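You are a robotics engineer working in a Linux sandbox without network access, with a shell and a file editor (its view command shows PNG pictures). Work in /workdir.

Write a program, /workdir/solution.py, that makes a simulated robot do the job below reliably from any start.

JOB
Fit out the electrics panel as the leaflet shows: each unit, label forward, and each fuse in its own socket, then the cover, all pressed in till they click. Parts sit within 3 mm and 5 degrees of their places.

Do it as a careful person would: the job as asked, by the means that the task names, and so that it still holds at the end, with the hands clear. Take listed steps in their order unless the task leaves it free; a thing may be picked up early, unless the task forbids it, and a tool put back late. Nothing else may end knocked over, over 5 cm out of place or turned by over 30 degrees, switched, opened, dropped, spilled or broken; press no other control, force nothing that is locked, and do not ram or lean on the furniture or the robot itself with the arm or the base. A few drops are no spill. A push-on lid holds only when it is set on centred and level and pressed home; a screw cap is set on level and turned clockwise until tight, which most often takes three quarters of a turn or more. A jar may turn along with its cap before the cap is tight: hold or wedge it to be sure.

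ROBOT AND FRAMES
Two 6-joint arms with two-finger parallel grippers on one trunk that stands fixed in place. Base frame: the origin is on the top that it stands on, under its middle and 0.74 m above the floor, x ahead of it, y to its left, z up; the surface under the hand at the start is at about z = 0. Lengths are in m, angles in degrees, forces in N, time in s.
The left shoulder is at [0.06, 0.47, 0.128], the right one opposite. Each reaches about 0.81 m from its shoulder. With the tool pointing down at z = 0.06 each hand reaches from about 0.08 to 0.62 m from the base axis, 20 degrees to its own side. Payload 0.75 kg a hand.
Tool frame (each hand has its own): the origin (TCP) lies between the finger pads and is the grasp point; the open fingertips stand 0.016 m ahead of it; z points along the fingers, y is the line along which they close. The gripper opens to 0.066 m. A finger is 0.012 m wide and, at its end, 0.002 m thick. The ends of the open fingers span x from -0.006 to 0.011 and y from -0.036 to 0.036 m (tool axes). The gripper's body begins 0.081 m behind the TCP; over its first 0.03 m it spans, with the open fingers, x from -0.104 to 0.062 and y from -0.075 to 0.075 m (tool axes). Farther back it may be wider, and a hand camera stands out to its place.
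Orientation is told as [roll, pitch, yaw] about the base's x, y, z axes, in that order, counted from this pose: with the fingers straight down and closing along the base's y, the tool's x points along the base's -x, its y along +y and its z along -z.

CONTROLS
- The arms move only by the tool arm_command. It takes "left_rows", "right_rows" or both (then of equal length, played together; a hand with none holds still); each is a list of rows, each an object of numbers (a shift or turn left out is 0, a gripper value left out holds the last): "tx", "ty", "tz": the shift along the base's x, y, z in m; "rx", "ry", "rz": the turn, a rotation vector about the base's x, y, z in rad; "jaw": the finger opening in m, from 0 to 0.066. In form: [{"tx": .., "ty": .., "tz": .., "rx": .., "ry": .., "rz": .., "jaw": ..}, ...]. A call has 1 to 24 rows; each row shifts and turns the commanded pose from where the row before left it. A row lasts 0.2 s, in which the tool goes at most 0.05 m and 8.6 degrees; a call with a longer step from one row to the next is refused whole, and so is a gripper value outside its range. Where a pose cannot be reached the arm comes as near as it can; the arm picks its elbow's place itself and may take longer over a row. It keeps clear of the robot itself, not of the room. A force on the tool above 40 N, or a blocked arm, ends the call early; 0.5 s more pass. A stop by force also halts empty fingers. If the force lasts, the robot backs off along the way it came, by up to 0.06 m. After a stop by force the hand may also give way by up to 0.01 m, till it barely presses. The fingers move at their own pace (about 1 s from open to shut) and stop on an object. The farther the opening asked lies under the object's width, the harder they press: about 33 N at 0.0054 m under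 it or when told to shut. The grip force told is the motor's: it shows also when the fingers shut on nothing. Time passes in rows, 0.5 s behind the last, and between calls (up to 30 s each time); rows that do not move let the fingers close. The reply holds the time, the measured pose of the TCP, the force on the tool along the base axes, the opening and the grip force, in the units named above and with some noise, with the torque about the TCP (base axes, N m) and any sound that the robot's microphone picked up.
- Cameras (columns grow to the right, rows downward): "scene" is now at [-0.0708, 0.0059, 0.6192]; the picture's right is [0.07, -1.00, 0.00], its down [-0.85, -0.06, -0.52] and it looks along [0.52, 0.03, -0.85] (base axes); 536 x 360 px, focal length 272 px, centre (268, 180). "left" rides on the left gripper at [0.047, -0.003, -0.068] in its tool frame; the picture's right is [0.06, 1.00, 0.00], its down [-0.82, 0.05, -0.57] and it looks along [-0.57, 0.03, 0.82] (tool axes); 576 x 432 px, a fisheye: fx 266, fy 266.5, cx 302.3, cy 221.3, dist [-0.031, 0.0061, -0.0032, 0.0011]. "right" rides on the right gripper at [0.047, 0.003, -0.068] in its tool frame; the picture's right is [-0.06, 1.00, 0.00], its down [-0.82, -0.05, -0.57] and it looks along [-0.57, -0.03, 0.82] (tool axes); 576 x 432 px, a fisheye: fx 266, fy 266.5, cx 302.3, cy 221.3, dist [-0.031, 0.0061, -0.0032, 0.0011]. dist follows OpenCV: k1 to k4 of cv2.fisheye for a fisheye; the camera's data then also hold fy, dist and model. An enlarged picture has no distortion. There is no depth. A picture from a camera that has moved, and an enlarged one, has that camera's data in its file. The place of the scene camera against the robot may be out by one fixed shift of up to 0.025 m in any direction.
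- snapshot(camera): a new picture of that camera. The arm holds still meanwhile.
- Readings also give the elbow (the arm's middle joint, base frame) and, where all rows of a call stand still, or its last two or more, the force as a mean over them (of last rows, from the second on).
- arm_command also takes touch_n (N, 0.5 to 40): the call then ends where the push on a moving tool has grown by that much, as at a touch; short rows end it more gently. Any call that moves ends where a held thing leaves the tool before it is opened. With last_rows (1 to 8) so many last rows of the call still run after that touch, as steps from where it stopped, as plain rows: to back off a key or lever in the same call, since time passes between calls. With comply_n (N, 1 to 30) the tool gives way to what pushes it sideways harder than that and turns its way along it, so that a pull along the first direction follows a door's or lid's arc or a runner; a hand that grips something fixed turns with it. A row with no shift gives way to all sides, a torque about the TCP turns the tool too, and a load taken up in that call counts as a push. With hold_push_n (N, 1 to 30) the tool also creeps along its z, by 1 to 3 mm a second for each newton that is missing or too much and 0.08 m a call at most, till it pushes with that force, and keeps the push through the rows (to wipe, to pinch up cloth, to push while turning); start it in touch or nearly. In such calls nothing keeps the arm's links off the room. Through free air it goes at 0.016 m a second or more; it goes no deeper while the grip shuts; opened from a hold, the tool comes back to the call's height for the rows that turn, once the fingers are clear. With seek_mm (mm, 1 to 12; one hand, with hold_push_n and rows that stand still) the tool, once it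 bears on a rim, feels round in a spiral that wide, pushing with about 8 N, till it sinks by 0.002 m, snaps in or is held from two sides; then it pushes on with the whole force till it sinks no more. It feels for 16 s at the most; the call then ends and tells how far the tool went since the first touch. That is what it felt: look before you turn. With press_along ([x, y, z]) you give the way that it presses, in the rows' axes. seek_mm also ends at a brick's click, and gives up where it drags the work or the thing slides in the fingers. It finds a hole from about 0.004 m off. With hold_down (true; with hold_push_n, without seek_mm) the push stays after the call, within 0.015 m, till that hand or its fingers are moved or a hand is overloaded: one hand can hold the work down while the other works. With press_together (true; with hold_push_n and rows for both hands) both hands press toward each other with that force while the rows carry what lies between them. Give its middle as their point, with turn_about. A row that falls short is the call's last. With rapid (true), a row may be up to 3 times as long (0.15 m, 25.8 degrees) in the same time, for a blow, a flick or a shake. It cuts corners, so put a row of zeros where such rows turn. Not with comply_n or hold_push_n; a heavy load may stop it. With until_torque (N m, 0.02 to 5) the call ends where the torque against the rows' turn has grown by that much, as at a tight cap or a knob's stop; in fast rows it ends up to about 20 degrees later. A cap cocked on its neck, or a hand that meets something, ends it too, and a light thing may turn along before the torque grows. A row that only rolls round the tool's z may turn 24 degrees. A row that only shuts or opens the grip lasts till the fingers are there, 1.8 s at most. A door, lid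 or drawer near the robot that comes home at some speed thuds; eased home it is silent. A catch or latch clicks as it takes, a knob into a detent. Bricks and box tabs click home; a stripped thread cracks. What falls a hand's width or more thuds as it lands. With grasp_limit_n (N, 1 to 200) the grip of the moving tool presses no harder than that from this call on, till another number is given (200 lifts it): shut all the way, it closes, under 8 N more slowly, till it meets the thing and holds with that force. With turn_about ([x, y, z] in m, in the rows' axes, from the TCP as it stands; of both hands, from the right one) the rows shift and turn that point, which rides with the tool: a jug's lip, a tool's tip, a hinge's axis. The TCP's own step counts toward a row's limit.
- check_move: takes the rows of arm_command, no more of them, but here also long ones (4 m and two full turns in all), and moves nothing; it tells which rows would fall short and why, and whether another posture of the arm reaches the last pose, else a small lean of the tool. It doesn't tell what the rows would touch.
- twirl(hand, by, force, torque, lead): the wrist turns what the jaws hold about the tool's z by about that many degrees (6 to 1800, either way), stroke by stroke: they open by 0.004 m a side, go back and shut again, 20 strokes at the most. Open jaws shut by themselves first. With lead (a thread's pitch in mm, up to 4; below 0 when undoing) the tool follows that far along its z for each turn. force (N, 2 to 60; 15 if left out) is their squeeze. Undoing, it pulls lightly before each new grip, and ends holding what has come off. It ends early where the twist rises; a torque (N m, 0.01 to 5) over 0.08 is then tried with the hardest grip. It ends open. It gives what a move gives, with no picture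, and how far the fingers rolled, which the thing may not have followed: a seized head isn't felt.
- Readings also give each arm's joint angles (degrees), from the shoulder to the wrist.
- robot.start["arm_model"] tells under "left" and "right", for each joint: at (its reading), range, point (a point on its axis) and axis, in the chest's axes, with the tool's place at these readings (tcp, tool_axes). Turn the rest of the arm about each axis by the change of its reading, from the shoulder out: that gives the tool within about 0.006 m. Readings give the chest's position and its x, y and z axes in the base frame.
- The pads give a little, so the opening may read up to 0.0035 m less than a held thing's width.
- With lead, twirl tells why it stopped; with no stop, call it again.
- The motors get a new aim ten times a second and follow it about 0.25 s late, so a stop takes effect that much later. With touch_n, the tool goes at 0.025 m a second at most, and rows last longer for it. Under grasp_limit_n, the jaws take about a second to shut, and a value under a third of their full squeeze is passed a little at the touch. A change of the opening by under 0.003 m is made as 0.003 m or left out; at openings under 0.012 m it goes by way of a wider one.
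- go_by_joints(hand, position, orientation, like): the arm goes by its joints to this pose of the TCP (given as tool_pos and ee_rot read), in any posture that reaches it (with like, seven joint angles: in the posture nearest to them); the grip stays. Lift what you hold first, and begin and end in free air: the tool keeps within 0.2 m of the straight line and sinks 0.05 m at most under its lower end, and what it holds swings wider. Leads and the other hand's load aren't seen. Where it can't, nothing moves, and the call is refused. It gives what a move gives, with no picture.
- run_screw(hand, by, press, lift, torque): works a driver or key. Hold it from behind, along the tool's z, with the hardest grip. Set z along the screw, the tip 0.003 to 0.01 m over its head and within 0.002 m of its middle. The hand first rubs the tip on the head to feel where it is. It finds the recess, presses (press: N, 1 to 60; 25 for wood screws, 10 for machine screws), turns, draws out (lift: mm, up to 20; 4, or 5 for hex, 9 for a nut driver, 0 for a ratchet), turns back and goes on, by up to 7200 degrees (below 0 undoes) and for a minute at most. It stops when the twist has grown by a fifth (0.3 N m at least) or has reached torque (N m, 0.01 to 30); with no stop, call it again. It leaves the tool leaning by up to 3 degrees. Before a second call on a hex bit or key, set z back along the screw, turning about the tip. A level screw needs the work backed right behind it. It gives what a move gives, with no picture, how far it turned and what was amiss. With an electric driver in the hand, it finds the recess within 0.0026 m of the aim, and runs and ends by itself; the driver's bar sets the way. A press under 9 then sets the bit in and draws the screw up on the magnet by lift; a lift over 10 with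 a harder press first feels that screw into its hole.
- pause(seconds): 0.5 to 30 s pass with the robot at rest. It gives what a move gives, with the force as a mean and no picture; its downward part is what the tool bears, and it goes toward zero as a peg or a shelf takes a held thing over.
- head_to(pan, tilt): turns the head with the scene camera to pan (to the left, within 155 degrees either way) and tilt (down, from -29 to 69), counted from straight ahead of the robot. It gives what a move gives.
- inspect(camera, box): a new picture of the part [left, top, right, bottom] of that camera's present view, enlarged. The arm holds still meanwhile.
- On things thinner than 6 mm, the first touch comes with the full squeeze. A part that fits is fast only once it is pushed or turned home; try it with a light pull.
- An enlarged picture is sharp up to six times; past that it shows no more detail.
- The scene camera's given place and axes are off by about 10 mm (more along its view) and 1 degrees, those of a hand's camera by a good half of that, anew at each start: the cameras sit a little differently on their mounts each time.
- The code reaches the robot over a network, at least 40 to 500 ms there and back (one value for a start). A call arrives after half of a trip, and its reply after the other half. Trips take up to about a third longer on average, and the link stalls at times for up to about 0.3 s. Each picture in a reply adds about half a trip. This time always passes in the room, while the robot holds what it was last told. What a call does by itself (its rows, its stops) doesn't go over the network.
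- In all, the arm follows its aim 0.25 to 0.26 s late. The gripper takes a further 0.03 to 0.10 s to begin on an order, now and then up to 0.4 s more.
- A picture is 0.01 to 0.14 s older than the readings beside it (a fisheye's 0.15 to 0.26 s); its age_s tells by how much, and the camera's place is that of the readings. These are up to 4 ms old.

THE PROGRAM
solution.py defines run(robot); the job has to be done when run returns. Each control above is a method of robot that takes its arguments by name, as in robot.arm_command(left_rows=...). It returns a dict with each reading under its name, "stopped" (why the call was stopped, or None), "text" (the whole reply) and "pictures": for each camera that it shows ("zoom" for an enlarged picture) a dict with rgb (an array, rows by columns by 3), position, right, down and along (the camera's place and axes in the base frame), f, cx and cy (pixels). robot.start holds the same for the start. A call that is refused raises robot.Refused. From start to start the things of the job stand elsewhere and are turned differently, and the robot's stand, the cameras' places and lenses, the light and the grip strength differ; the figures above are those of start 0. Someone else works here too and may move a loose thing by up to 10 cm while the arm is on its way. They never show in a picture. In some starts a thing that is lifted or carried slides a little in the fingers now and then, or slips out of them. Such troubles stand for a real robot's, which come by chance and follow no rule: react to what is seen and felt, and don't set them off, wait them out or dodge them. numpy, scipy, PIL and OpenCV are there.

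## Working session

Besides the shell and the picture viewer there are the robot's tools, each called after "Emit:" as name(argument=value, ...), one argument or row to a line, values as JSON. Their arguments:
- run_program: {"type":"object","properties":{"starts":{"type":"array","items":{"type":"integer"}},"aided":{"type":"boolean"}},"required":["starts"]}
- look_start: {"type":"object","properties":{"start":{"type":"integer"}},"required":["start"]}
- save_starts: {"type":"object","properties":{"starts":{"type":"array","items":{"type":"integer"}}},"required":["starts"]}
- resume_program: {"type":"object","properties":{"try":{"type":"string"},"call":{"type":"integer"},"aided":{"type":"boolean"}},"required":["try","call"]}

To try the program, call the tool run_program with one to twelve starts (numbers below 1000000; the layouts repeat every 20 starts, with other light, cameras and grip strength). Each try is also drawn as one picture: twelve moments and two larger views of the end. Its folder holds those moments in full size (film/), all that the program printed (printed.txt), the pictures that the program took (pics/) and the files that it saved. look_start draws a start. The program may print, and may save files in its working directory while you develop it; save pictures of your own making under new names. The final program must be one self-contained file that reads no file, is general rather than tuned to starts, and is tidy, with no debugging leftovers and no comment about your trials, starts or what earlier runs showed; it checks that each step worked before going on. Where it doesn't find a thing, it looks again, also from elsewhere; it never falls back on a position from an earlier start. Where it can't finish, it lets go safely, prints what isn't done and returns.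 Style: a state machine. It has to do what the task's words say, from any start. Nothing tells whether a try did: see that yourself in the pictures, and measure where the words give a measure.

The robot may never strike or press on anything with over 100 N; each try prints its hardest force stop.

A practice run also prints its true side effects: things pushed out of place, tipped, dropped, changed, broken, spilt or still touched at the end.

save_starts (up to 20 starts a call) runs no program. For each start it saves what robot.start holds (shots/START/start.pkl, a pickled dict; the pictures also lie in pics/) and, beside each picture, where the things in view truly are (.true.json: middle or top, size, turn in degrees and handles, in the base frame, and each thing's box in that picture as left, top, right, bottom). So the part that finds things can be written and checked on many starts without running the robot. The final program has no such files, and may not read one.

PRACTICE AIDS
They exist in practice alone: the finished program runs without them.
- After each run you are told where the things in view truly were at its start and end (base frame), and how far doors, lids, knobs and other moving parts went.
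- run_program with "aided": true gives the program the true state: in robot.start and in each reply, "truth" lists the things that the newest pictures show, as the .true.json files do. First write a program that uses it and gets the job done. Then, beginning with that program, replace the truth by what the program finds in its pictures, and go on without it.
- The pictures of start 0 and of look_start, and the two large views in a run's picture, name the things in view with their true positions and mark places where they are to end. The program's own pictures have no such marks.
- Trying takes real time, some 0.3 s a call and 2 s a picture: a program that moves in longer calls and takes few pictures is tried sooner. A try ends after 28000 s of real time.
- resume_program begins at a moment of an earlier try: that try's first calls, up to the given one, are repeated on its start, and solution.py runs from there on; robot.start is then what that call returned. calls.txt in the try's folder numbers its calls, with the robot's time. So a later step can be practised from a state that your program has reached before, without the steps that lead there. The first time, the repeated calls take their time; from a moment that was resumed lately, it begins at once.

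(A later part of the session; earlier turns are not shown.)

```bash
cd /workdir; sed -n 760,1160p tmp/solution_final.py
```

```text
def guess_poses(part, patch, point, known, count):
    """The poses of a part near a point that match a patch best."""
    maps = blank_known(edge_maps(patch, 0.7 if part.clear else 1.5, 4), patch, known)
    maps = [cv2.GaussianBlur(cv2.dilate(m, np.ones((CELL, CELL), np.uint8)), (0, 0), 1.5) for m in maps]
    maps = [m - cv2.blur(m, (41, 41)) for m in maps] + [cv2.blur(m, (CELL, CELL)) for m in patch.colours]
    cells = PATCH // 2 + CELL * np.arange(-SPAN - SLACK, SPAN + SLACK + 1)
    maps = np.array(maps, np.float32)[:, cells[:, None], cells]
    shifts = 2 * SLACK + 1
    clues = np.lib.stride_tricks.sliding_window_view(maps, (shifts, shifts), (1, 2)).reshape(-1, shifts * shifts)
    distance = np.linalg.norm(point - patch.T[:3, 3])
    near = 0.14 if distance < 0.28 else 0.6
    poses, matrix = templates(part, near)
    scores = matrix @ clues
    guesses = []
    for k in np.argsort(-scores.max(1))[:30 * count]:
        offset = (np.array(divmod(scores[k].argmax(), shifts))[::-1] - SLACK) * CELL
        T = swing(patch, patch.centre, offset) @ patch.T @ shift(z=distance - near) @ poses[k]
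        if not any(alike(part, T, other, 0.3 * part.radius, 17) for other in guesses):
            guesses.append(T)
            if len(guesses) == count:
                break
    return guesses


def firm(bodies):
    """Those of some bodies that a part may lie on: the station and the units in their seats."""
    seats = [HERE] + [part.seat for part in PARTS if part.keyed]
    return [(shape, T) for shape, T in bodies if any(np.array_equal(T, seat) for seat in seats)]


def set_down(part, T, eye, supports):
    """Slides a part along the line of sight to the farthest place where it can lie. supports starts with the board."""
    ray = unit(apply(T, part.middle) - eye)
    T = shift(*ray * apply(T, part.shape.corners)[:, 2].min() / -ray[2]) @ T
    for _ in range(20):
        # A part that seems to reach a little into a raised thing more likely lies beside it than on it.
        sunk = -min(clearance((part.shape, T), supports[:1], 0), clearance((part.shape, T), supports[1:], 0) + part.radius / 10)
        if sunk < 0.0015:
            break
        T = shift(*-ray * sunk) @ T
    return T


def colour_match(part, T, patch, known):
    """How well the colours in and round a part's outline agree with it, from 0 to 1."""
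    pixels = pixel_grid(patch, CELL)
    _, which, colour, _ = trace([(part.shape, T)] + known, patch.T[:3, 3], patch.rays(pixels).reshape(-1, 3))
    body, pale = (m[::CELL, ::CELL].ravel() for m in patch.colours)
    inside = which == 0
    rim = cv2.dilate(inside.reshape(pixels.shape[:2]).astype(np.uint8), np.ones((5, 5), np.uint8)).ravel() > inside
    own = inside & (colour == part.colour).all(1)

    def contrast(values, where):
        return values[where].sum() / (where.sum() + 5) - values[rim].sum() / (rim.sum() + 5)

    return 0.6 * contrast(body, own) + 0.4 * contrast(pale, inside & ~own) if part.keyed else contrast(body, own)


def about_middle(part, info):
    """Tells information on the middle of a part in the part's own frame."""
    A = adjoint(shift(*-part.middle))
    return A.T @ info @ A


def distance_known(part, T, eye, tolerance):
    """The information that a part's distance from an eye is known to a tolerance."""
    along = np.r_[unit(apply(inv(T), eye) - part.middle), 0, 0, 0]
    return about_middle(part, np.outer(along, along) / tolerance ** 2)


def refine(part, T, patch, known, resting=True, play=(20, 12)):
    """Fits a part to a patch from a pose that may be out by play (mm, degrees). The merit counts edges and colours."""
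    eye = patch.T[:3, 3]
    for last, reaches in enumerate(((8, 5), (4, 2))):
        T = set_down(part, T, eye, firm(known[1:])) if resting and last else T
        tolerance = (0.003 if last else 0.01) if resting else np.inf
        if part.stands and (not resting or (last and T[2, 2] < 0.9)):
            tolerance = PINNED
        info = about_middle(part, weights(*play)) + distance_known(part, T, eye, tolerance)
        fit = fit_pose([patch], part.shape, T, known, (T, info), reaches, 4.0, part.clear)
        T = fit.T
    fit.merit = fit.score * min(fit.count / 60, 1) + colour_match(part, T, patch, known)
    if resting:
        # The edges of the clear cover suit a mirrored pose too, which is told by its steep lean.
        level = np.abs(T[2, :3]).max()
        fit.merit += 0.06 * (level > 0.999) - 0.1 * (part.clear and level < 0.89)
    return fit


def fit_flat(part, T, patch, known):
    """Fits a part that lies flat on the side that is lowest at T."""
    up = np.sign(T[2, :3]) * (np.arange(3) == np.abs(T[2, :3]).argmax())
    T = T @ shift(*part.middle) @ pose(rot(np.cross(up, T[2, :3]))) @ shift(*-part.middle)
    return refine(part, T, patch, known, True, (20, np.where(up, 12, 0.4)))


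def fit_standing(part, stand, patch, known):
    """Fits a fuse that stands upright in a holder. Seen edge on, its tilt doesn't show, so this pose is favoured."""
    fit = fit_pose([patch], part.shape, stand, known, (stand, weights((3, 3, 0.1), (0.3, 0.1, 3))), (26, 13, 6, 3))
    fit.merit = 1.2 * (fit.score + colour_match(part, fit.T, patch, known))
    return fit


def nearby(part, T, patch, known):
    """A pose of a part, and that pose slid across a patch to where its edges match best."""
    outline = Outline(patch, part.shape, T, known, 3, part.clear)
    shifts = best_shifts(slide(patch, outline, 40, 2), 2, 3) if len(outline.pixels) > 20 else []
    return [T] + [swing(patch, patch.centre, offset) @ T for _, offset in shifts]


def search_part(part, view, point, known, guesses=(), resting=True, count=12, favour=0.05):
    """Fits of a part near a point in a view, the best first. Those that bear out a guess are favoured."""
    patch = patch_for(part, view, point, known)
    starts = [start for T in guesses for start in nearby(part, T, patch, known)]
    starts += guess_poses(part, patch, point, known, count) if count else []
    fits = sorted((refine(part, T, patch, known, resting) for T in starts), key=lambda fit: -fit.merit)
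    fits += [refine(part, fit.T @ part.flip, patch, known, resting) for fit in fits[:2] if count and not part.clear]
    fits.sort(key=lambda fit: -fit.merit)
    fits += [fit_flat(part, fit.T, patch, known) for fit in fits[:3] if resting and np.abs(fit.T[2, :3]).max() > 0.9]
    fits += [fit_standing(part, T, patch, known) for T in part.stands if np.linalg.norm(apply(T, part.middle) - point) < 0.02]
    degrees = 30 if part.clear else 12
    return sorted(fits, key=lambda fit: -fit.merit - favour * any(alike(part, fit.T, T, 0.01, degrees) for T in guesses))


def fit_offered(part, view, T, known):
    """Fits a part that a hand, not the view's own, holds at about T."""
    patch = patch_for(part, view, apply(T, part.middle), known)
    fits = [refine(part, start, patch, known, False, (2, 0.6)) for start in nearby(part, T, patch, known)]
    return max(fits, key=lambda fit: fit.merit - np.dot((12, 0.02), gap(fit.T, T)))


def upright(part, T):
    """A pose of a resting part. The cover looks much the same upside down, and is taken to be the right way up."""
    return T @ part.flip if part.clear and T[2, 2] < -0.5 else T


def peaks(part, view, cue):
    """The places where a cue in a view is strongest over an area of a part's size, each after its strength."""
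    rays = view.rays(pixel_grid(view, 3))
    places = view.T[:3, 3] + rays * (0.02 - view.T[2, 3]) / rays[..., 2:]
    size = 0.4 * part.radius * view.f / np.linalg.norm(places[len(places) // 2].mean(0) - view.T[:3, 3])
    cue = cv2.GaussianBlur(cue.astype(np.float32), (0, 0), size, borderType=cv2.BORDER_CONSTANT)[::3, ::3]
    top = (cue >= cv2.dilate(cue, np.ones((5, 5), np.uint8))) & (cue > 0.01)
    return list(zip(cue[top], places[top]))


def at_station(point):
    return -0.32 < point[0] < 0.27 and abs(point[1]) < 0.46


def strongest(part, found):
    """The places of some peaks that lie at the station, the strongest first."""
    chosen = []
    for _, place in sorted(found, key=lambda f: -f[0])[:80]:
        if at_station(place) and all(np.linalg.norm(place - other) > 0.5 * part.radius for other in chosen):
            chosen.append(place)
    return chosen


def hints(part, views, known):
    """Places where a part may lie, judged by its colour. known starts with the fixtures."""
    found = []
    for view in views:
        which = body_map(view, known)[0]
        body, pale = colour_maps(part, view, known)
        free = np.select([which == 2, (which >= 0) & (which < len(FIXTURES))], [0.15, 1.0])
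        if part.keyed:
            edges = cv2.blur(blank_known(edge_maps(view, 2.0, 3), view, known).max(0), (5, 5))
            table = cv2.dilate((which == 0).astype(np.uint8), np.ones((7, 7), np.uint8)) * likeness(tones(GREY), part.colour)
            body = body * (1 - table + 4 * np.maximum(edges - 0.1, 0)) + pale * edges
        found += peaks(part, view, free * body)
    return strongest(part, found)


def difference(view, before, arms):
    """A view whose picture tells how much the scene has changed since an earlier view of the same kind, the arms apart."""
    change = tones(view.smooth) - tones(before.smooth)
    free = cv2.erode((body_map(view, arms)[0] < 0).astype(np.uint8), np.ones((25, 25), np.uint8))
    view = copy.copy(view)
    view.smooth = free * np.linalg.norm(change - np.median(change, (0, 1)), axis=2)
    return view


def changes(part, change):
    """The places where a difference is greatest."""
    return strongest(part, peaks(part, change, np.clip(change.smooth - 0.05, 0, 0.3)))


def find_leaflet(view):
    """The pose of the leaflet, which stands behind the station."""
    fits = []
    for x, y in itertools.product((0.14, 0.19), (-0.12, 0, 0.12)):
        outline = Outline(view, LEAFLET, shift(x, y), FIXTURES, 3)
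        for _, offset in best_shifts(slide(view, outline, 24, 2), 2, 3):
            T = shift(*on_table(view.T[:3, 3], apply(swing(view, outline.pixels.mean(0), offset), (x, y, 0))))
            fit = fit_pose([view], LEAFLET, T, FIXTURES, (T, weights((30, 30, 0.5), (0.1, 2, 5))), (10, 5, 3))
            rim = Outline(view, LEAFLET, fit.T, FIXTURES, 3)
            step = (view.sample((rim.pixels + 2 * rim.normal)[None]) - view.sample((rim.pixels - 2 * rim.normal)[None]))[0]
            paler = (step * unit(rim.sides[:, 1] - rim.sides[:, 0])).sum(1)
            fits.append((fit.score + np.clip(paler / 80, 0, 1).mean(), fit.T))
    return max(fits, key=lambda f: f[0])[1]


def nearest_twin(part, T, like):
    """Of the poses of a part whose body looks as at T, the one that is most like another pose."""
    R = like[:3, :3].T @ T[:3, :3]
    if part.round:
        return T @ spin(2, np.arctan2(R[0, 1] - R[1, 0], R[0, 0] + R[1, 1]))
    turns = part.twins + [twin @ part.flip for twin in part.twins if part.clear]
    return T @ max(turns, key=lambda twin: np.trace(R @ twin[:3, :3]))


def upended(part, T, view, known):
    """Whether the edges in a view show that a unit's plug is at the other end than at T."""
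    scores = [max(fit_pose([view], part.shape, P @ twin, known, (P @ twin, weights(1, 1)), (4, 3)).score
                  for twin in part.twins[:2]) for P in (T, T @ part.flip)]
    return scores[1] > scores[0] + 0.08


def rib_shows(part, T, view):
    """How much paler the place of the end of a unit's key rib looks than the places on both sides of it."""
    spot = part.rib + np.mgrid[-0.4:0.41:0.4, -0.8:0.81:0.4, 0:1].reshape(3, -1).T * MM
    places = np.add.outer(np.arange(-2, 3) * 0.3, (0, -3.5, 3.5)).reshape(-1, 1, 1) * MM * EY + spot
    level = tones(view.sample(view.project(apply(T, places))).mean(1))[:, 2].reshape(-1, 3)
    return max(np.max(level[:, 0] - level[:, 1:].max(1)), 0)


def find_key(part, T, view, known):
    """Which way a unit's key points, by where its plug, rib and label show. Gives its pose and how clear that is."""
    patch = patch_for(part, view, apply(T, part.middle), known)
    eye, pixels = patch.T[:3, 3], pixel_grid(patch, 2).reshape(-1, 2)
    rays, seen = patch.rays(pixels), tones(patch.smooth)[::2, ::2].reshape(-1, 3)
    free = trace(known, eye, rays)[0] > np.linalg.norm(apply(T, part.middle) - eye) + part.radius
    poses = [refine(part, T @ twin, patch, known, False).T if part.round else T @ twin for twin in part.twins]
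    colours = np.array([trace([(part.shape, P)], eye, rays)[2] for P in poses])
    body, pale = ((colours == colour).all(2) & free for colour in (part.colour, IVORY))
    if min(pale.all(0).sum(), body.all(0).sum()) < 20:
        return T, 0.0
    dark, light = (np.median(seen[where.all(0)], 0) for where in (body, pale))
    paleness = np.clip(2.2 * (seen - dark) @ (light - dark) / ((light - dark) @ (light - dark)) - 0.65, -0.5, 0.5)
    signs = [rib_shows(part, P, view) + 0.5 * (not part.round and label_shows(part, P, view, known) > 0) for P in poses]

    def lead(i, j):
        votes = (pale[i] & body[j]) * 1.0 - (pale[j] & body[i])
        return votes @ paleness / (np.abs(votes).sum() + 15) + 0.25 * (signs[i] - signs[j])

    margins = [min(lead(i, j) for j, other in enumerate(poses) if gap(P, other)[1] > 45) for i, P in enumerate(poses)]
    return poses[np.argmax(margins)], max(margins)


def read_lettering(part, T, view):
    """Turns the round unit about its axis to suit the word on its top. Gives that pose, or None if unclear."""
    top = shift(z=part.heights[1])
    if angle(T[:3, 2], view.T[:3, 3] - apply(T @ top, np.zeros(3))) > 68:
        return None
    grid = np.mgrid[-120:121, -120:121][::-1].transpose(1, 2, 0) * 0.1 * MM
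    face = view.sample(view.project(apply(T @ top, np.dstack([grid, grid[..., 0] * 0])))).sum(2) + 10
    ink = 1 - face / cv2.morphologyEx(face, cv2.MORPH_CLOSE, np.ones((21, 21), np.uint8))
    turns = spin(2, np.arange(720) * 0.5 * DEG)
    u, v = np.round(turns[:, :2, :2] @ LETTERING.T * 10 + 120).astype(int).transpose(1, 0, 2)
    scores = np.max([ink[v + dv, u + du].mean(1) for du in range(-14, 15, 2) for dv in range(-14, 15, 2)], 0)
    best = scores.argmax()
    rival = np.roll(scores, -best)[40:-40].max()
    return T @ turns[best] if scores[best] - rival > 0.2 * (scores[best] + 0.15) else None


def label_shows(part, T, view, known):
    """Whether the place of a unit's label looks more like paper than the face above and below it: 1, -1, or 0 if unclear."""
    eye, centre, half = view.T[:3, 3], part.label.mean(0), np.ptp(part.label, axis=0) / 2
    across, up = np.mgrid[-0.9:0.91:0.06, -0.8:0.81:0.2].reshape(2, -1)
    levels = []
    for z in (up * half[2], half[2] + 0.0012 * (up + 1.8), -half[2] - 0.0012 * (up + 1.8)):
        points = apply(T, centre + np.c_[0 * z, across * half[1], z])
        pixels = view.project(points)
        free = view.holds(pixels) & (trace(known, eye, unit(points - eye))[0] > np.linalg.norm(points - eye, axis=1))
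        paper = tones(view.sample(pixels[None])[0]) @ unit(tones(PAPER) - tones(part.colour))
        levels.append(np.median(paper[free]) if free.mean() > 0.4 else np.nan)
    if angle(-T[:3, 0], eye - apply(T, centre)) > 68:
        return 0
    return int(levels[0] - np.fmax(*levels[1:]) > 0.35) - int(levels[0] - np.min(levels[1:]) < 0.15)


def read_label(part, T, view, known):
    """Turns a unit about its axis to suit where its label shows or is missing. Gives that pose, or None if unclear."""
    votes = np.array([label_shows(part, T @ twin, view, known) for twin in part.twins])
    return T @ part.twins[votes.argmax()] if (votes == votes.max()).sum() == 1 else None


def lift_shadows(view, colour):
    """A copy of a view in which all that has the hue of a vivid colour is lit up."""
    hue, seen = tones(colour)[:2], (tones(view.smooth) - view.cast)[..., :2]
    view = copy.copy(view)
    if hue @ hue > VIVID:
        along, across = np.moveaxis(seen @ np.array([hue, hue[::-1] * (1, -1)]).T / (hue @ hue), -1, 0)
        own = np.clip((along - 0.4) / 0.35, 0, 1) * np.clip(3 - 5 * np.abs(across) / np.maximum(along, 0.1), 0, 1)
        view.rgb = view.smooth = (view.smooth + 0.55 * own[..., None] * colour).astype(np.float32)
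    return view


def fit_held(part, view, known, thorough=False):
    """Fits the part that a view's own hand holds. It may have slid or swung between the fingers, but rarely far."""
    arm, view = view.arm, lift_shadows(view, part.colour) if part.stands else view
    T, A, pinch = arm.tool() @ arm.held, adjoint(arm.held), arm.tool() @ shift(*CONTACT)
    patch = patch_for(part, view, apply(T, part.middle), known)
    small = bool(part.stands)  # The swing of a fuse hardly shows.

    def fitted(slide, reaches, play):
        start = pinch @ slide @ inv(pinch) @ T
        loose = A.T @ weights((play, 0.7, play), (0.3, 0.03, 0.3) if small else (1.5, 2 * play, 1.5)) @ A
        if small and arm.opening > 0.01:
            loose += distance_known(part, start, view.T[:3, 3], PINNED)
        fit = fit_pose([view], part.shape, start, known, (start, loose), reaches, 4.0, part.clear)
        distance, turned = gap(pinch, fit.T @ inv(T) @ pinch)
        fit.merit = fit.score + colour_match(part, fit.T, patch, known) - (6 * distance + 0.002 * turned) * (3 if small else 1)
        return fit

    slides = [HERE] + [shift(*0.005 * way) for way in (EX, -EX, EZ, -EZ)]
    slides += [turn(EY, a) for a in (-30, -14, 14, 30) if thorough or not small] + [turn(EX, a) for a in (-14, 14) if part.clear]
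    if thorough and not small:
        found = [nearest_twin(part, fit.T, T) for fit in search_part(part, view, apply(T, part.middle), known, [], False)[:4]]
        slides += [inv(pinch) @ P @ inv(T) @ pinch for P in found]
    fits = [fitted(HERE, (6, 3), 1)] + [fitted(slide, (28, 14, 7, 3), 5) for slide in slides]
    return max(fits, key=lambda fit: fit.merit)


# ---------------------------------------------------------------- arm kinematics

JOINT_AXES = (2, 1, 1, 2, 1, 2)
JOINT_PLACES = ((0, 0, 0), (0, 0, 0), (0.06, 0, 0.3), (0, 0, 0.2), (0, 0, 0.1), (0, 0, 0.105))
FLANGE_TO_TCP, WRIST_TO_TCP, FOREARM = 0.0947, 0.1997, 0.3
UPPER_ARM, CRANK = np.hypot(0.06, 0.3), np.arctan2(0.06, 0.3)
# The working range keeps off the joint stops, the stretched elbow and the straight wrist.
JOINT_LOW = np.array([-120, -85, 30, -160, 18, -168]) * DEG
JOINT_HIGH = np.array([120, 66, 168, 160, 121, 168]) * DEG
DOWN = np.diag([-1.0, 1.0, -1.0])


def spin(axis, angles):
    """Poses that turn about the y (1) or z (2) axis by each of the angles."""
    i, j = (2, 0) if axis == 1 else (0, 1)
    T = np.zeros(np.shape(angles) + (4, 4))
    T[..., axis, axis] = T[..., 3, 3] = 1
    T[..., i, i] = T[..., j, j] = np.cos(angles)
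    T[..., j, i] = np.sin(angles)
    T[..., i, j] = -T[..., j, i]
    return T


class Chain:
    """The six joints of one arm, in the base frame. Works on single postures and on arrays of them."""

    def __init__(self, side):
        self.sign = -1 if side == "left" else 1
        self.signs = np.array([self.sign, 1, 1, self.sign, 1, self.sign])
        self.shoulder = np.array([0.06, -0.47 * self.sign, 0.128])

    def frames(self, q):
        T, frames = pose(None, self.shoulder), []
        for k in range(6):
            step = spin(JOINT_AXES[k], self.signs[k] * q[..., k])
            step[..., :3, 3] = JOINT_PLACES[k]
            T = T @ step
            frames.append(T)
        return frames

    def tool(self, q):
        return self.frames(q)[-1] @ shift(z=FLANGE_TO_TCP)

    def jacobian(self, q):
        frames = self.frames(q)
        tcp = apply(frames[-1], (0, 0, FLANGE_TO_TCP))
        axes = np.array([F[:3, a] * s for F, a, s in zip(frames, JOINT_AXES, self.signs)])
        return np.c_[np.cross(axes, tcp - np.array(frames)[:, :3, 3]), axes].T

    def solve(self, T):
        """Joint angles with the elbow up and the wrist bent forward. Out of reach, the elbow is stretched."""
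        wrist = T[..., :3, 3] - WRIST_TO_TCP * T[..., :3, 2] - self.shoulder
        heading, out = np.arctan2(wrist[..., 1], wrist[..., 0]), np.hypot(wrist[..., 0], wrist[..., 1])
        bend = np.arccos(np.clip(((wrist ** 2).sum(-1) - UPPER_ARM ** 2 - FOREARM ** 2) / (2 * UPPER_ARM * FOREARM), -1, 1))
        lean = np.arctan2(out, wrist[..., 2]) - np.arctan2(FOREARM * np.sin(bend), UPPER_ARM + FOREARM * np.cos(bend))
        R = spin(1, -lean - bend) @ spin(2, -heading) @ T
        return self.signs * np.stack([heading, lean - CRANK, bend + CRANK, np.arctan2(R[..., 1, 2], R[..., 0, 2]),
                                      np.arccos(np.clip(R[..., 2, 2], -1, 1)), np.arctan2(R[..., 2, 1], -R[..., 2, 0])], -1)


def leeway(q):
    """How far (degrees) a posture lies inside the working range."""
    return np.minimum(q - JOINT_LOW, JOINT_HIGH - q).min(-1) / DEG


def hand_pose(place, yaw=0.0, lean=(0.0, 0.0)):
    """A tool pose with the fingers down, turned by yaw and then leant about x and y (degrees)."""
    return pose(rot(np.r_[lean, 0] * DEG) @ rot(EZ * yaw * DEG) @ DOWN, place)


def read_pose(reply, side):
    R = Rotation.from_euler("xyz", reply[side + "_ee_rot"], degrees=True).as_matrix() @ DOWN
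    return pose(R, reply[side + "_tool_pos"])
```

```bash
cd /workdir; sed -n 1160,1560p tmp/solution_final.py
```

```text
# ---------------------------------------------------------------- the arms and cameras

OPEN = 0.066
# How far (degrees) a command has to lead each joint: for each N m of load, and to overcome its friction.
GIVE = np.array([0.3, 0.22, 0.11, 0.55, 0.4, 0.6])
FRICTION = np.array([0.17, 0.6, 0.2, 0.19, 0.27, 0.21])
FRICTION_BY_LOAD = np.array([0, 0.09, 0.09, 0.1, 0, 0])
MASSES = ((1, (0.02, 0, 0.2), 0.8), (2, (0, 0, 0.1), 0.32), (3, (0, 0, 0.05), 0.41), (4, (0, 0, 0.05), 0.12),
          (5, (-0.012, 0, 0), 0.6))
WIDE_BOX, FINGER_BOX = (122, 0, 482, 360), (152, 20, 452, 320)


class Trouble(Exception):
    """A step did not go as it should."""


class Arm:
    """One arm with its camera. Postures are joint angles as read; poses are true ones, in the world."""

    def __init__(self, rig, side):
        self.rig, self.side, self.chain = rig, side, Chain(side)
        self.lens = rig.robot.start["pictures"][side]
        self.told_mount = inv(read_pose(rig.robot.start, side)) @ View(self.lens).told
        self.mount, self.offsets = self.told_mount, np.zeros(6)
        self.mount_prior = (self.told_mount, weights((3, 3, 7), 0.6))
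        self.read(rig.robot.start)
        self.aim, self.aim_known, self.lead = self.chain.tool(self.q), False, 0
        self.part, self.held, self.engaged = None, None, False
        self.rest = self.chain.solve(hand_pose((0.2, -0.42 * self.chain.sign, 0.24), 20 * self.chain.sign))

    def read(self, reply):
        self.q = self.chain.solve(read_pose(reply, self.side))
        self.opening = reply[self.side + "_gripper_width"]
        self.force = np.array(reply[self.side + "_contact_force"])

    def tool(self, q=None):
        return self.rig.base @ self.chain.tool((self.q if q is None else q) + self.offsets)

    def posture(self, T):
        return self.chain.solve(inv(self.rig.base) @ T) - self.offsets

    def bodies(self, q=None, opening=None):
        """The fingers, the palm and the links."""
        q = self.q if q is None else q
        frames, T = self.chain.frames(q + self.offsets), self.tool(q)
        return ([(fingers(self.opening if opening is None else opening), T), (PALM, T)]
                + [(shape, self.rig.base @ frames[k]) for k, shape in LINKS.items()])

    def cargo(self, q=None):
        return [(self.part.shape, self.tool(q) @ self.held)] if self.part else []

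    def leads(self, q):
        """How far the motors' aims must lead a posture to bear the arm's weight, and to overcome friction."""
        frames, load = self.chain.frames(q), np.zeros(6)
        for link, centre, mass in MASSES:
            for j in range(link + 1):
                lever = apply(frames[link], centre) - frames[j][:3, 3]
                load[j] += 9.81 * mass * self.chain.signs[j] * (frames[j][:2, JOINT_AXES[j]] @ (-lever[1], lever[0]))
        return -DEG * GIVE * load, DEG * (FRICTION + FRICTION_BY_LOAD * np.abs(load))

    def command_for(self, q, heading):
        """The pose to command so that the soft joints, moving in these directions, come to this posture."""
        weight, friction = self.leads(q)
        return self.chain.tool(q + weight + heading * friction)

    def send(self, aims, jaw=None, **options):
        """Commands these poses one after the other."""
        rows = []
        for aim in aims:
            step = np.r_[aim[:3, 3] - self.aim[:3, 3], rotvec(aim[:3, :3] @ self.aim[:3, :3].T)]
            count = int(max(np.linalg.norm(step[:3]) / 0.048, np.linalg.norm(step[3:]) / 0.145)) + 1
            rows += [dict(zip(("tx", "ty", "tz", "rx", "ry", "rz"), (step / count).tolist())) for _ in range(count)]
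            self.aim = aim
        if jaw is not None:
            rows[0]["jaw"] = float(np.clip(jaw, 0, OPEN))
        for k in range(0, len(rows), 24):
            stopped = self.rig.call("arm_command", **{self.side + "_rows": rows[k:k + 24]}, **options)["stopped"]
            if stopped:
                self.forget_aim()
                raise Trouble(f"the {self.side} arm was stopped: {stopped}")

    def follow(self, postures, pace=1.0, jaw=None):
        """Goes through postures, straight in joint space, and leaves the motors slack at the last."""
        aims, start = [], self.q
        for goal in postures:
            probe = self.chain.tool(np.linspace(start, goal, 7))
            speed = np.max([gap(a, b) for a, b in zip(probe, probe[1:])], 0) * 6 / (0.036, 7.5)
            heading = np.clip((goal - start) / (0.08 * DEG), -1, 1)
            aims += [self.command_for(q, heading) for q in np.linspace(start, goal, int(speed.max() / pace) + 2)[1:]]
            start = goal
        self.send(aims + [aims[-1]] * 3 + [self.command_for(start, 0)], jaw)
        miss = (self.q - start) * (0.4 if self.aim_known else 1.0)
        self.aim, self.aim_known, self.lead = self.command_for(start + miss, 0), True, 0

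    def line(self, T, stride=0.03):
        """Postures on the straight way to a pose."""
        start = self.tool()
        distance, turned = gap(start, T)
        way = untwist(inv(start) @ T)
        return [self.posture(start @ twist(way * k)) for k in np.linspace(0, 1, int(max(distance / stride, turned / 10)) + 2)[1:]]

    def creep(self, point, goal, within=0.0011, stride=0.007):
        """Brings a point of the tool straight to a goal, unless it is held back. Gives what is left of the way."""
        start = apply(self.tool(), point)
        count, way = int(np.linalg.norm(goal - start) / stride) + 1, unit(goal - start)
        change = self.posture(shift(*(goal - start) / count) @ self.tool()) - self.q
        lead = 0.8 * np.sign(change) * (np.abs(change) > 0.04 * DEG)
        first, self.lead = self.chain.solve(self.aim) + (lead - self.lead) * self.leads(self.q)[1], lead
        self.send([self.chain.tool(first + k * change) for k in (0.5, 1)])
        for k in range(1, count + 7):
            miss = start + (goal - start) * min(k / count, 1) - apply(self.tool(), point)
            strain = (self.aim - self.command_for(self.q, lead))[:3, 3]
            miss -= way * min(miss @ way, 0) * (k >= count)
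            if (k >= count and np.abs(miss).max() < within) or np.linalg.norm(strain) > 0.01:
                break
            self.send([shift(*((goal - start) / count * (k < count) + 0.75 * miss) @ self.rig.base[:3, :3]) @ self.aim])
        return np.linalg.norm(goal - apply(self.tool(), point) if k < count else miss)

    def push(self, point):
        """Pushes a point of the tool straight down, harder and harder, till something clicks."""
        self.relax()
        start, level, down = self.tool(), self.q, -self.rig.base[2, :3]
        for _ in range(14):
            if self.rig.clicked or self.force[2] > 31:
                break
            lever = self.chain.tool(self.q)[:3, :3] @ point
            harder = 3.2 * DEG * GIVE * (np.r_[down, np.cross(lever, down)] @ self.chain.jacobian(self.q))
            deeper = self.posture(shift(z=(self.tool() - start)[2, 3]) @ start)
            self.send([self.chain.tool(self.chain.solve(self.aim) + deeper - level + harder)])
            level = deeper
        self.relax()

    def seek(self):
        """Feels round for a hole below what the hand holds, and presses it in."""
        rows = self.side + "_rows"
        reply = self.rig.call("arm_command", **{rows: [{}] * 2}, hold_push_n=22, seek_mm=4, press_along=[0, 0, -1])
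        if not reply["stopped"]:
            # A stop at a touch takes off the push that a fruitless search leaves behind.
            self.rig.call("arm_command", **{rows: [{"tz": -0.002}] * 8}, touch_n=2)
        self.forget_aim()

    def wipe(self, way):
        """Moves the tool by a level way while it bears lightly on what lies below."""
        step = way @ self.rig.base[:3, :3]
        self.send([shift(*step * k) @ self.aim for k in np.linspace(0, 1, 12)], hold_push_n=3, press_along=[0, 0, -1])
        self.forget_aim()

    def forget_aim(self):
        self.aim, self.aim_known, self.lead = self.command_for(self.q, 0), False, 0

    def relax(self):
        """Gently takes all push off the motors."""
        way = untwist(inv(self.aim) @ self.command_for(self.q, 0))
        self.send([self.aim @ twist(way * k) for k in (0.3, 0.6, 0.85, 1)])
        self.lead = 0

    def set_jaw(self, opening):
        """Opens or shuts the fingers and waits till they are there."""
        self.send([self.aim] * 3, opening)
        for _ in range(4):
            before = self.opening
            if abs(before - opening) < 0.001:
                break
            self.send([self.aim])
            if abs(self.opening - before) < 0.0003:
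                break

    def enlarge(self, box_px):
        view = View(self.rig.call("inspect", camera=self.side, box=[float(b) for b in box_px])["pictures"]["zoom"])
        view.T, view.arm, view.q = self.tool() @ self.mount, self, self.q
        return view

    def look_at(self, point, radius):
        """An enlarged picture of what lies within a radius round a point."""
        c = apply(inv(self.tool() @ self.mount), point)
        off_axis = np.arctan2(np.hypot(*c[:2]), c[2])
        bent = off_axis * (1 + np.polyval(np.r_[self.lens["dist"][::-1], 0], off_axis ** 2))
        centre = np.array([self.lens["cx"], self.lens["cy"]]) + self.lens["f"] * bent * unit(c[:2])
        size = np.array(self.lens["rgb"].shape[1::-1])
        half = np.clip(self.lens["f"] * np.arctan(radius / np.linalg.norm(c)), 48, 180)
        centre = np.clip(centre, half, size - half)
        return self.enlarge(np.r_[centre - half, centre + half])


class Rig:
    """The robot, with what has been learnt of where its arms and cameras truly are."""

    def __init__(self, robot):
        self.robot, self.base, self.clicked = robot, np.eye(4), False
        self.arms = [Arm(self, "left"), Arm(self, "right")]
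        self.sightings, self.base_prior, self.scene, self.scene_pose = [], None, None, None

    def call(self, name, **arguments):
        reply = getattr(self.robot, name)(**arguments)
        if "left_tool_pos" in reply:
            for sound in re.findall(r"\b(snap|click|pop)", " ".join(re.findall(r"heard:.*", reply["text"]))):
                self.clicked = sound != "pop"
            for arm in self.arms:
                arm.read(reply)
        return reply

    def other(self, arm):
        return self.arms[1 - self.arms.index(arm)]

    def bodies(self):
        return [body for arm in self.arms for body in arm.bodies()]

    def scene_view(self, points):
        """An enlarged picture from the scene camera that holds these points."""
        self.scene.T = self.scene_pose
        pixels = self.scene.project(np.asarray(points)) + 0.5
        half = np.clip(((pixels.max(0) - pixels.min(0)) / self.scene.size).max(), 1 / 6, 1) * self.scene.size / 2
        centre = np.clip((pixels.max(0) + pixels.min(0)) / 2, half, self.scene.size - half)
        view = View(self.call("inspect", camera="scene", box=np.r_[centre - half, centre + half].tolist())["pictures"]["zoom"])
        view.T = self.scene_pose
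        return view

    def find_station(self, tilt):
        """Places the scene camera, and with it the base, against the station. True if that is sure."""
        self.call("head_to", pan=0, tilt=tilt)
        height, width = self.robot.start["pictures"]["scene"]["rgb"].shape[:2]
        view = self.scene = View(self.call("inspect", camera="scene", box=[0, 0, width, height])["pictures"]["zoom"])
        candidates, fits = [], []
        for x, yaw in itertools.product((0.22, 0.28, 0.34, 0.4), range(-15, 16, 3)):
            view.T = inv(shift(x) @ turn(EZ, yaw)) @ view.told
            outline = Outline(view, STATION, HERE, (), 3)
            candidates += [(score, inv(swing(view, outline.pixels.mean(0), offset)) @ view.T)
                           for score, offset in best_shifts(slide(view, outline, 40, 2), 2, 1)]
        for _, view.T in sorted(candidates, key=lambda c: -c[0])[:6]:
            fits.append(place_camera([view], (), weights(30, 5), (8, 5, 3, 2)))
        self.scene_pose = max(fits, key=lambda fit: fit.score).T
        fit = place_camera([self.scene_view(area(-0.15, 0.15, -0.31, 0.31))], (), weights(20, 3), (8, 4, 2))
        self.scene_pose = view.T = fit.T
        B = fit.T @ inv(view.told)
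        middle = on_table(view.told[:3, 3], inv(B)[:3, 3])
        self.base = self.base_prior = spin(2, np.arctan2(B[1, 0] - B[0, 1], B[0, 0] + B[1, 1])) @ shift(*-middle)
        return fit.score > 0.55

    def measure_mount(self, arm):
        """Finds how a hand's camera sits on its mount from the look of the fingers at two openings."""
        backdrop = [(Shape([box(-2000, 2000, -2000, 2000, 300, 310, GREY, 0)]), HERE)]
        shots = []
        for opening in (0.03, OPEN):
            arm.set_jaw(opening)
            view = arm.enlarge(FINGER_BOX)
            view.T = arm.told_mount
            shots.append((view, fingers(arm.opening)))
        A = adjoint(inv(arm.told_mount))
        vague = A.T @ weights((4, 4, 9), 0.6) @ A
        candidates = []
        for depth in np.arange(-18, 19, 6) * MM:
            start = shift(*depth * view.T[:3, 2])
            outline = Outline(view, shots[1][1], start, backdrop, 4)
            for _, offset in best_shifts(slide(view, outline, 44, 2), 2, 3):
                rays = view.rays([outline.pixels.mean(0), outline.pixels.mean(0) + offset])
                slid = shift(*(rays[1] - rays[0]) * 0.085) @ start
                wide = fit_pose([view], shots[1][1], slid, backdrop, (HERE, vague), (14, 8, 4, 2))
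                narrow = fit_pose([shots[0][0]], shots[0][1], wide.T, backdrop, (wide.T, vague + wide.info), (4, 2))
                candidates.append((wide.score + narrow.score, narrow.T, vague + wide.info + narrow.info))
        score, T, info = max(candidates, key=lambda c: c[0])
        arm.mount = inv(T) @ arm.told_mount
        A = adjoint(arm.mount)
        arm.mount_prior = (arm.mount, A.T @ np.linalg.inv(np.linalg.inv(info) + np.linalg.inv(weights(0.15, 0.08))) @ A)

    def sight(self, view, others):
        """Places a hand's view against the station and, if that is sure, calibrates the arms anew with it."""
        fit = locate(view, others)
        if fit.score < 0.52 or fit.count < 100:
            return False
        info = np.linalg.inv(np.linalg.inv(fit.info + weights(100, 50)) + np.linalg.inv(weights(0.3, 0.08)))
        self.sightings.append((view.arm, view.q, fit.T, np.linalg.cholesky(info).T))
        self.calibrate()
        return True

    def calibrate(self):
        """Finds the joint offsets, camera mounts and place of the base that agree best with all sightings."""
        scale = np.array([MM] * 3 + [DEG] * 3)

        def adopt(x):
            self.base = self.base_prior @ twist(x[24:] * scale)
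            for arm, y in zip(self.arms, x[:24].reshape(2, 12)):
                arm.offsets, arm.mount = y[:6] * DEG, arm.mount_prior[0] @ twist(y[6:] * scale)

        def errors(x):
            adopt(x)
            rows = [root @ untwist(inv(T) @ arm.tool(q) @ arm.mount) for arm, q, T, root in self.sightings]
            rows = [row / (1 + row @ row / 30) ** 0.25 for row in rows]
            for arm, y in zip(self.arms, x[:24].reshape(2, 12)):
                rows += [y[:6] / (1, 1, 1, 3, 3, 3), np.linalg.cholesky(arm.mount_prior[1]).T @ (y[6:] * scale)]
            return np.concatenate(rows + [x[24:] / (20, 20, 0.5, 0.05, 0.05, 1.5)])

        start = [np.r_[arm.offsets / DEG, untwist(inv(arm.mount_prior[0]) @ arm.mount) / scale] for arm in self.arms]
        start = np.concatenate(start + [untwist(inv(self.base_prior) @ self.base) / scale])
        adopt(least_squares(errors, start, ftol=1e-4, max_nfev=12).x)


# ---------------------------------------------------------------- moving through the room

def room_for(bodies, obstacles, enough):
    """The gap between some bodies and the obstacles, but no more than enough."""
    for body in bodies:
        enough = clearance(body, obstacles, enough)
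        if enough < 0:
            break
    return enough


def find_route(arm, goal, obstacles, margin):
    """Postures that lead an arm to a goal with a margin to the obstacles, or None."""
    def room_at(q, enough):
        return room_for(arm.bodies(q) + arm.cargo(q), obstacles, enough)

    ends = [(arm.tool(q), room_at(q, margin)) for q in (arm.q, goal)]
    nodes = [arm.q, goal]

    @functools.cache
    def passable(i, j):
        probe = arm.tool(np.linspace(nodes[i], nodes[j], 7))
        count = int(6 * np.max([np.array(gap(a, b)) / (0.018, 7) for a, b in zip(probe, probe[1:])])) + 1
        for k in sorted(range(1, count + 1), key=lambda k: k * 0.618 % 1):
            q = nodes[i] + (nodes[j] - nodes[i]) * k / count
            needed = min([margin] + [room - 0.001 + 0.1 * gap(arm.tool(q), T)[0] for T, room in ends])
            if room_at(q, max(needed, 0)) < needed:
                return False
        return True

    def length(way):
        return sum(np.linalg.norm((nodes[a] - nodes[b]) * (3, 3, 2, 1, 1, 0.5)) for a, b in zip(way, way[1:]))

    if passable(0, 1):
        return [goal]
    random = np.random.default_rng(0)
    home = apply(arm.rig.base, (0.2, -0.25 * arm.chain.sign, 0.24))
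    spots = [shift(z=dz) @ T for T, _ in ends for dz in (0.04, 0.1)]
    spots += [shift(*0.06 * unit(home - T[:3, 3])) @ T @ shift(z=-dz) for T, _ in ends for dz in (0, 0.05)]
    spots += [pose(arm.tool(arm.q + (goal - arm.q) * part)[:3, :3], home + random.normal(0, 0.06, 3))
              for part in np.linspace(0, 1, 11)]
    for T in spots:
        q = np.clip(arm.posture(T), JOINT_LOW, JOINT_HIGH)
        if room_at(q, margin) >= margin:
            nodes.append(q)
    ways = [(0, *via, 1) for count in (1, 2, 3) for via in itertools.permutations(range(2, len(nodes)), count)]
    for way in sorted(ways, key=lambda way: length(way) + 0.3 * len(way)):
        if all(passable(a, b) for a, b in zip(way, way[1:])):
            return [nodes[k] for k in way[1:] for _ in range(2)][:-1]
    return None


# ---------------------------------------------------------------- choosing how to hold a part

CONTACT = np.array([3.5, 0, 12]) * MM
STANDOFF, HOVER = 0.055, 0.03
Hold = collections.namedtuple("Hold", "arm grip width")


def wide_enough(width):
    """The opening with which the fingers go round a part."""
    return min(width + 0.014, OPEN)


def just_free(width):
    """The opening with which the fingers pass a part where there is little room."""
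    return np.clip(width + 0.007, 0.013, OPEN)


def gripping(opening, width):
    """Whether an opening is that of fingers shut on a part of this width."""
    return max(width - 0.005, 0.0008) < opening < width + 0.003


@functools.cache
def grips_of(part):
    """All grips on a part: the tool's poses in its frame, the widths between the fingers and how poor each is."""
    half = np.r_[part.half_size, np.ptp(part.heights) / 2]
    centre, folds = EZ * part.heights.mean(), len(part.twins)
    slack = np.where(half > 0.003, half - np.minimum(0.0065, 0.75 * half), 0) * (1, not part.round, 1)
    steps = [np.linspace(-s, s, 2 * int(np.ceil(s / 0.011)) + 1) for s in slack]
    axes = [k for k in range(3 if part.clear else 2 if folds == 2 else 1) if half[k] < 0.03]
    grips = []
    for twin, k, sign, a in itertools.product(part.twins[:folds // 2], axes, (1, -1), np.arange(24) * 15 * DEG):
        i, j = (k + 1) % 3, (k + 2) % 3
        across, u, v = np.eye(3)[[k, i, j]]
        along = np.cos(a) * u + np.sin(a) * v
        R = np.c_[np.cross(sign * across, along), sign * across, along]
        for du, dv in itertools.product(steps[i], steps[j]):
            G = twin @ pose(R, centre + du * u + dv * v - R @ CONTACT)
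            depth = CONTACT[2] - apply(inv(G), part.shape.corners)[:, 2].min()
            ahead = (du * u + dv * v) @ along
            poor = (du ** 2 + dv ** 2) / 0.02 ** 2 + max(ahead, 0) / 0.02 + 1.5 * (k == 2 or min(half[i], half[j]) < 0.003)
            if depth < 0.06:
                grips.append((G, 2 * half[k], poor))
    if part.keyed:
        # As a last resort, a unit that lies can be taken between its top and the end of its plug.
        for sign, a in itertools.product((1, -1), np.arange(24) * 15 * DEG):
            along = np.array([np.cos(a), np.sin(a), 0])
            R = np.c_[np.cross(sign * EZ, along), sign * EZ, along]
            grips.append((pose(R, EZ * part.heights[1] / 2 - R @ CONTACT), part.heights[1], 5.0))
    if part.stands:
        # A fuse that lies flat is taken by its ends, with the fingertips just clear of the ground.
        for sign, face, a, z in itertools.product((1, -1), (EY, -EY), np.arange(-3, 4) * 15 * DEG, (0.0085, 0.013, 0.016)):
```

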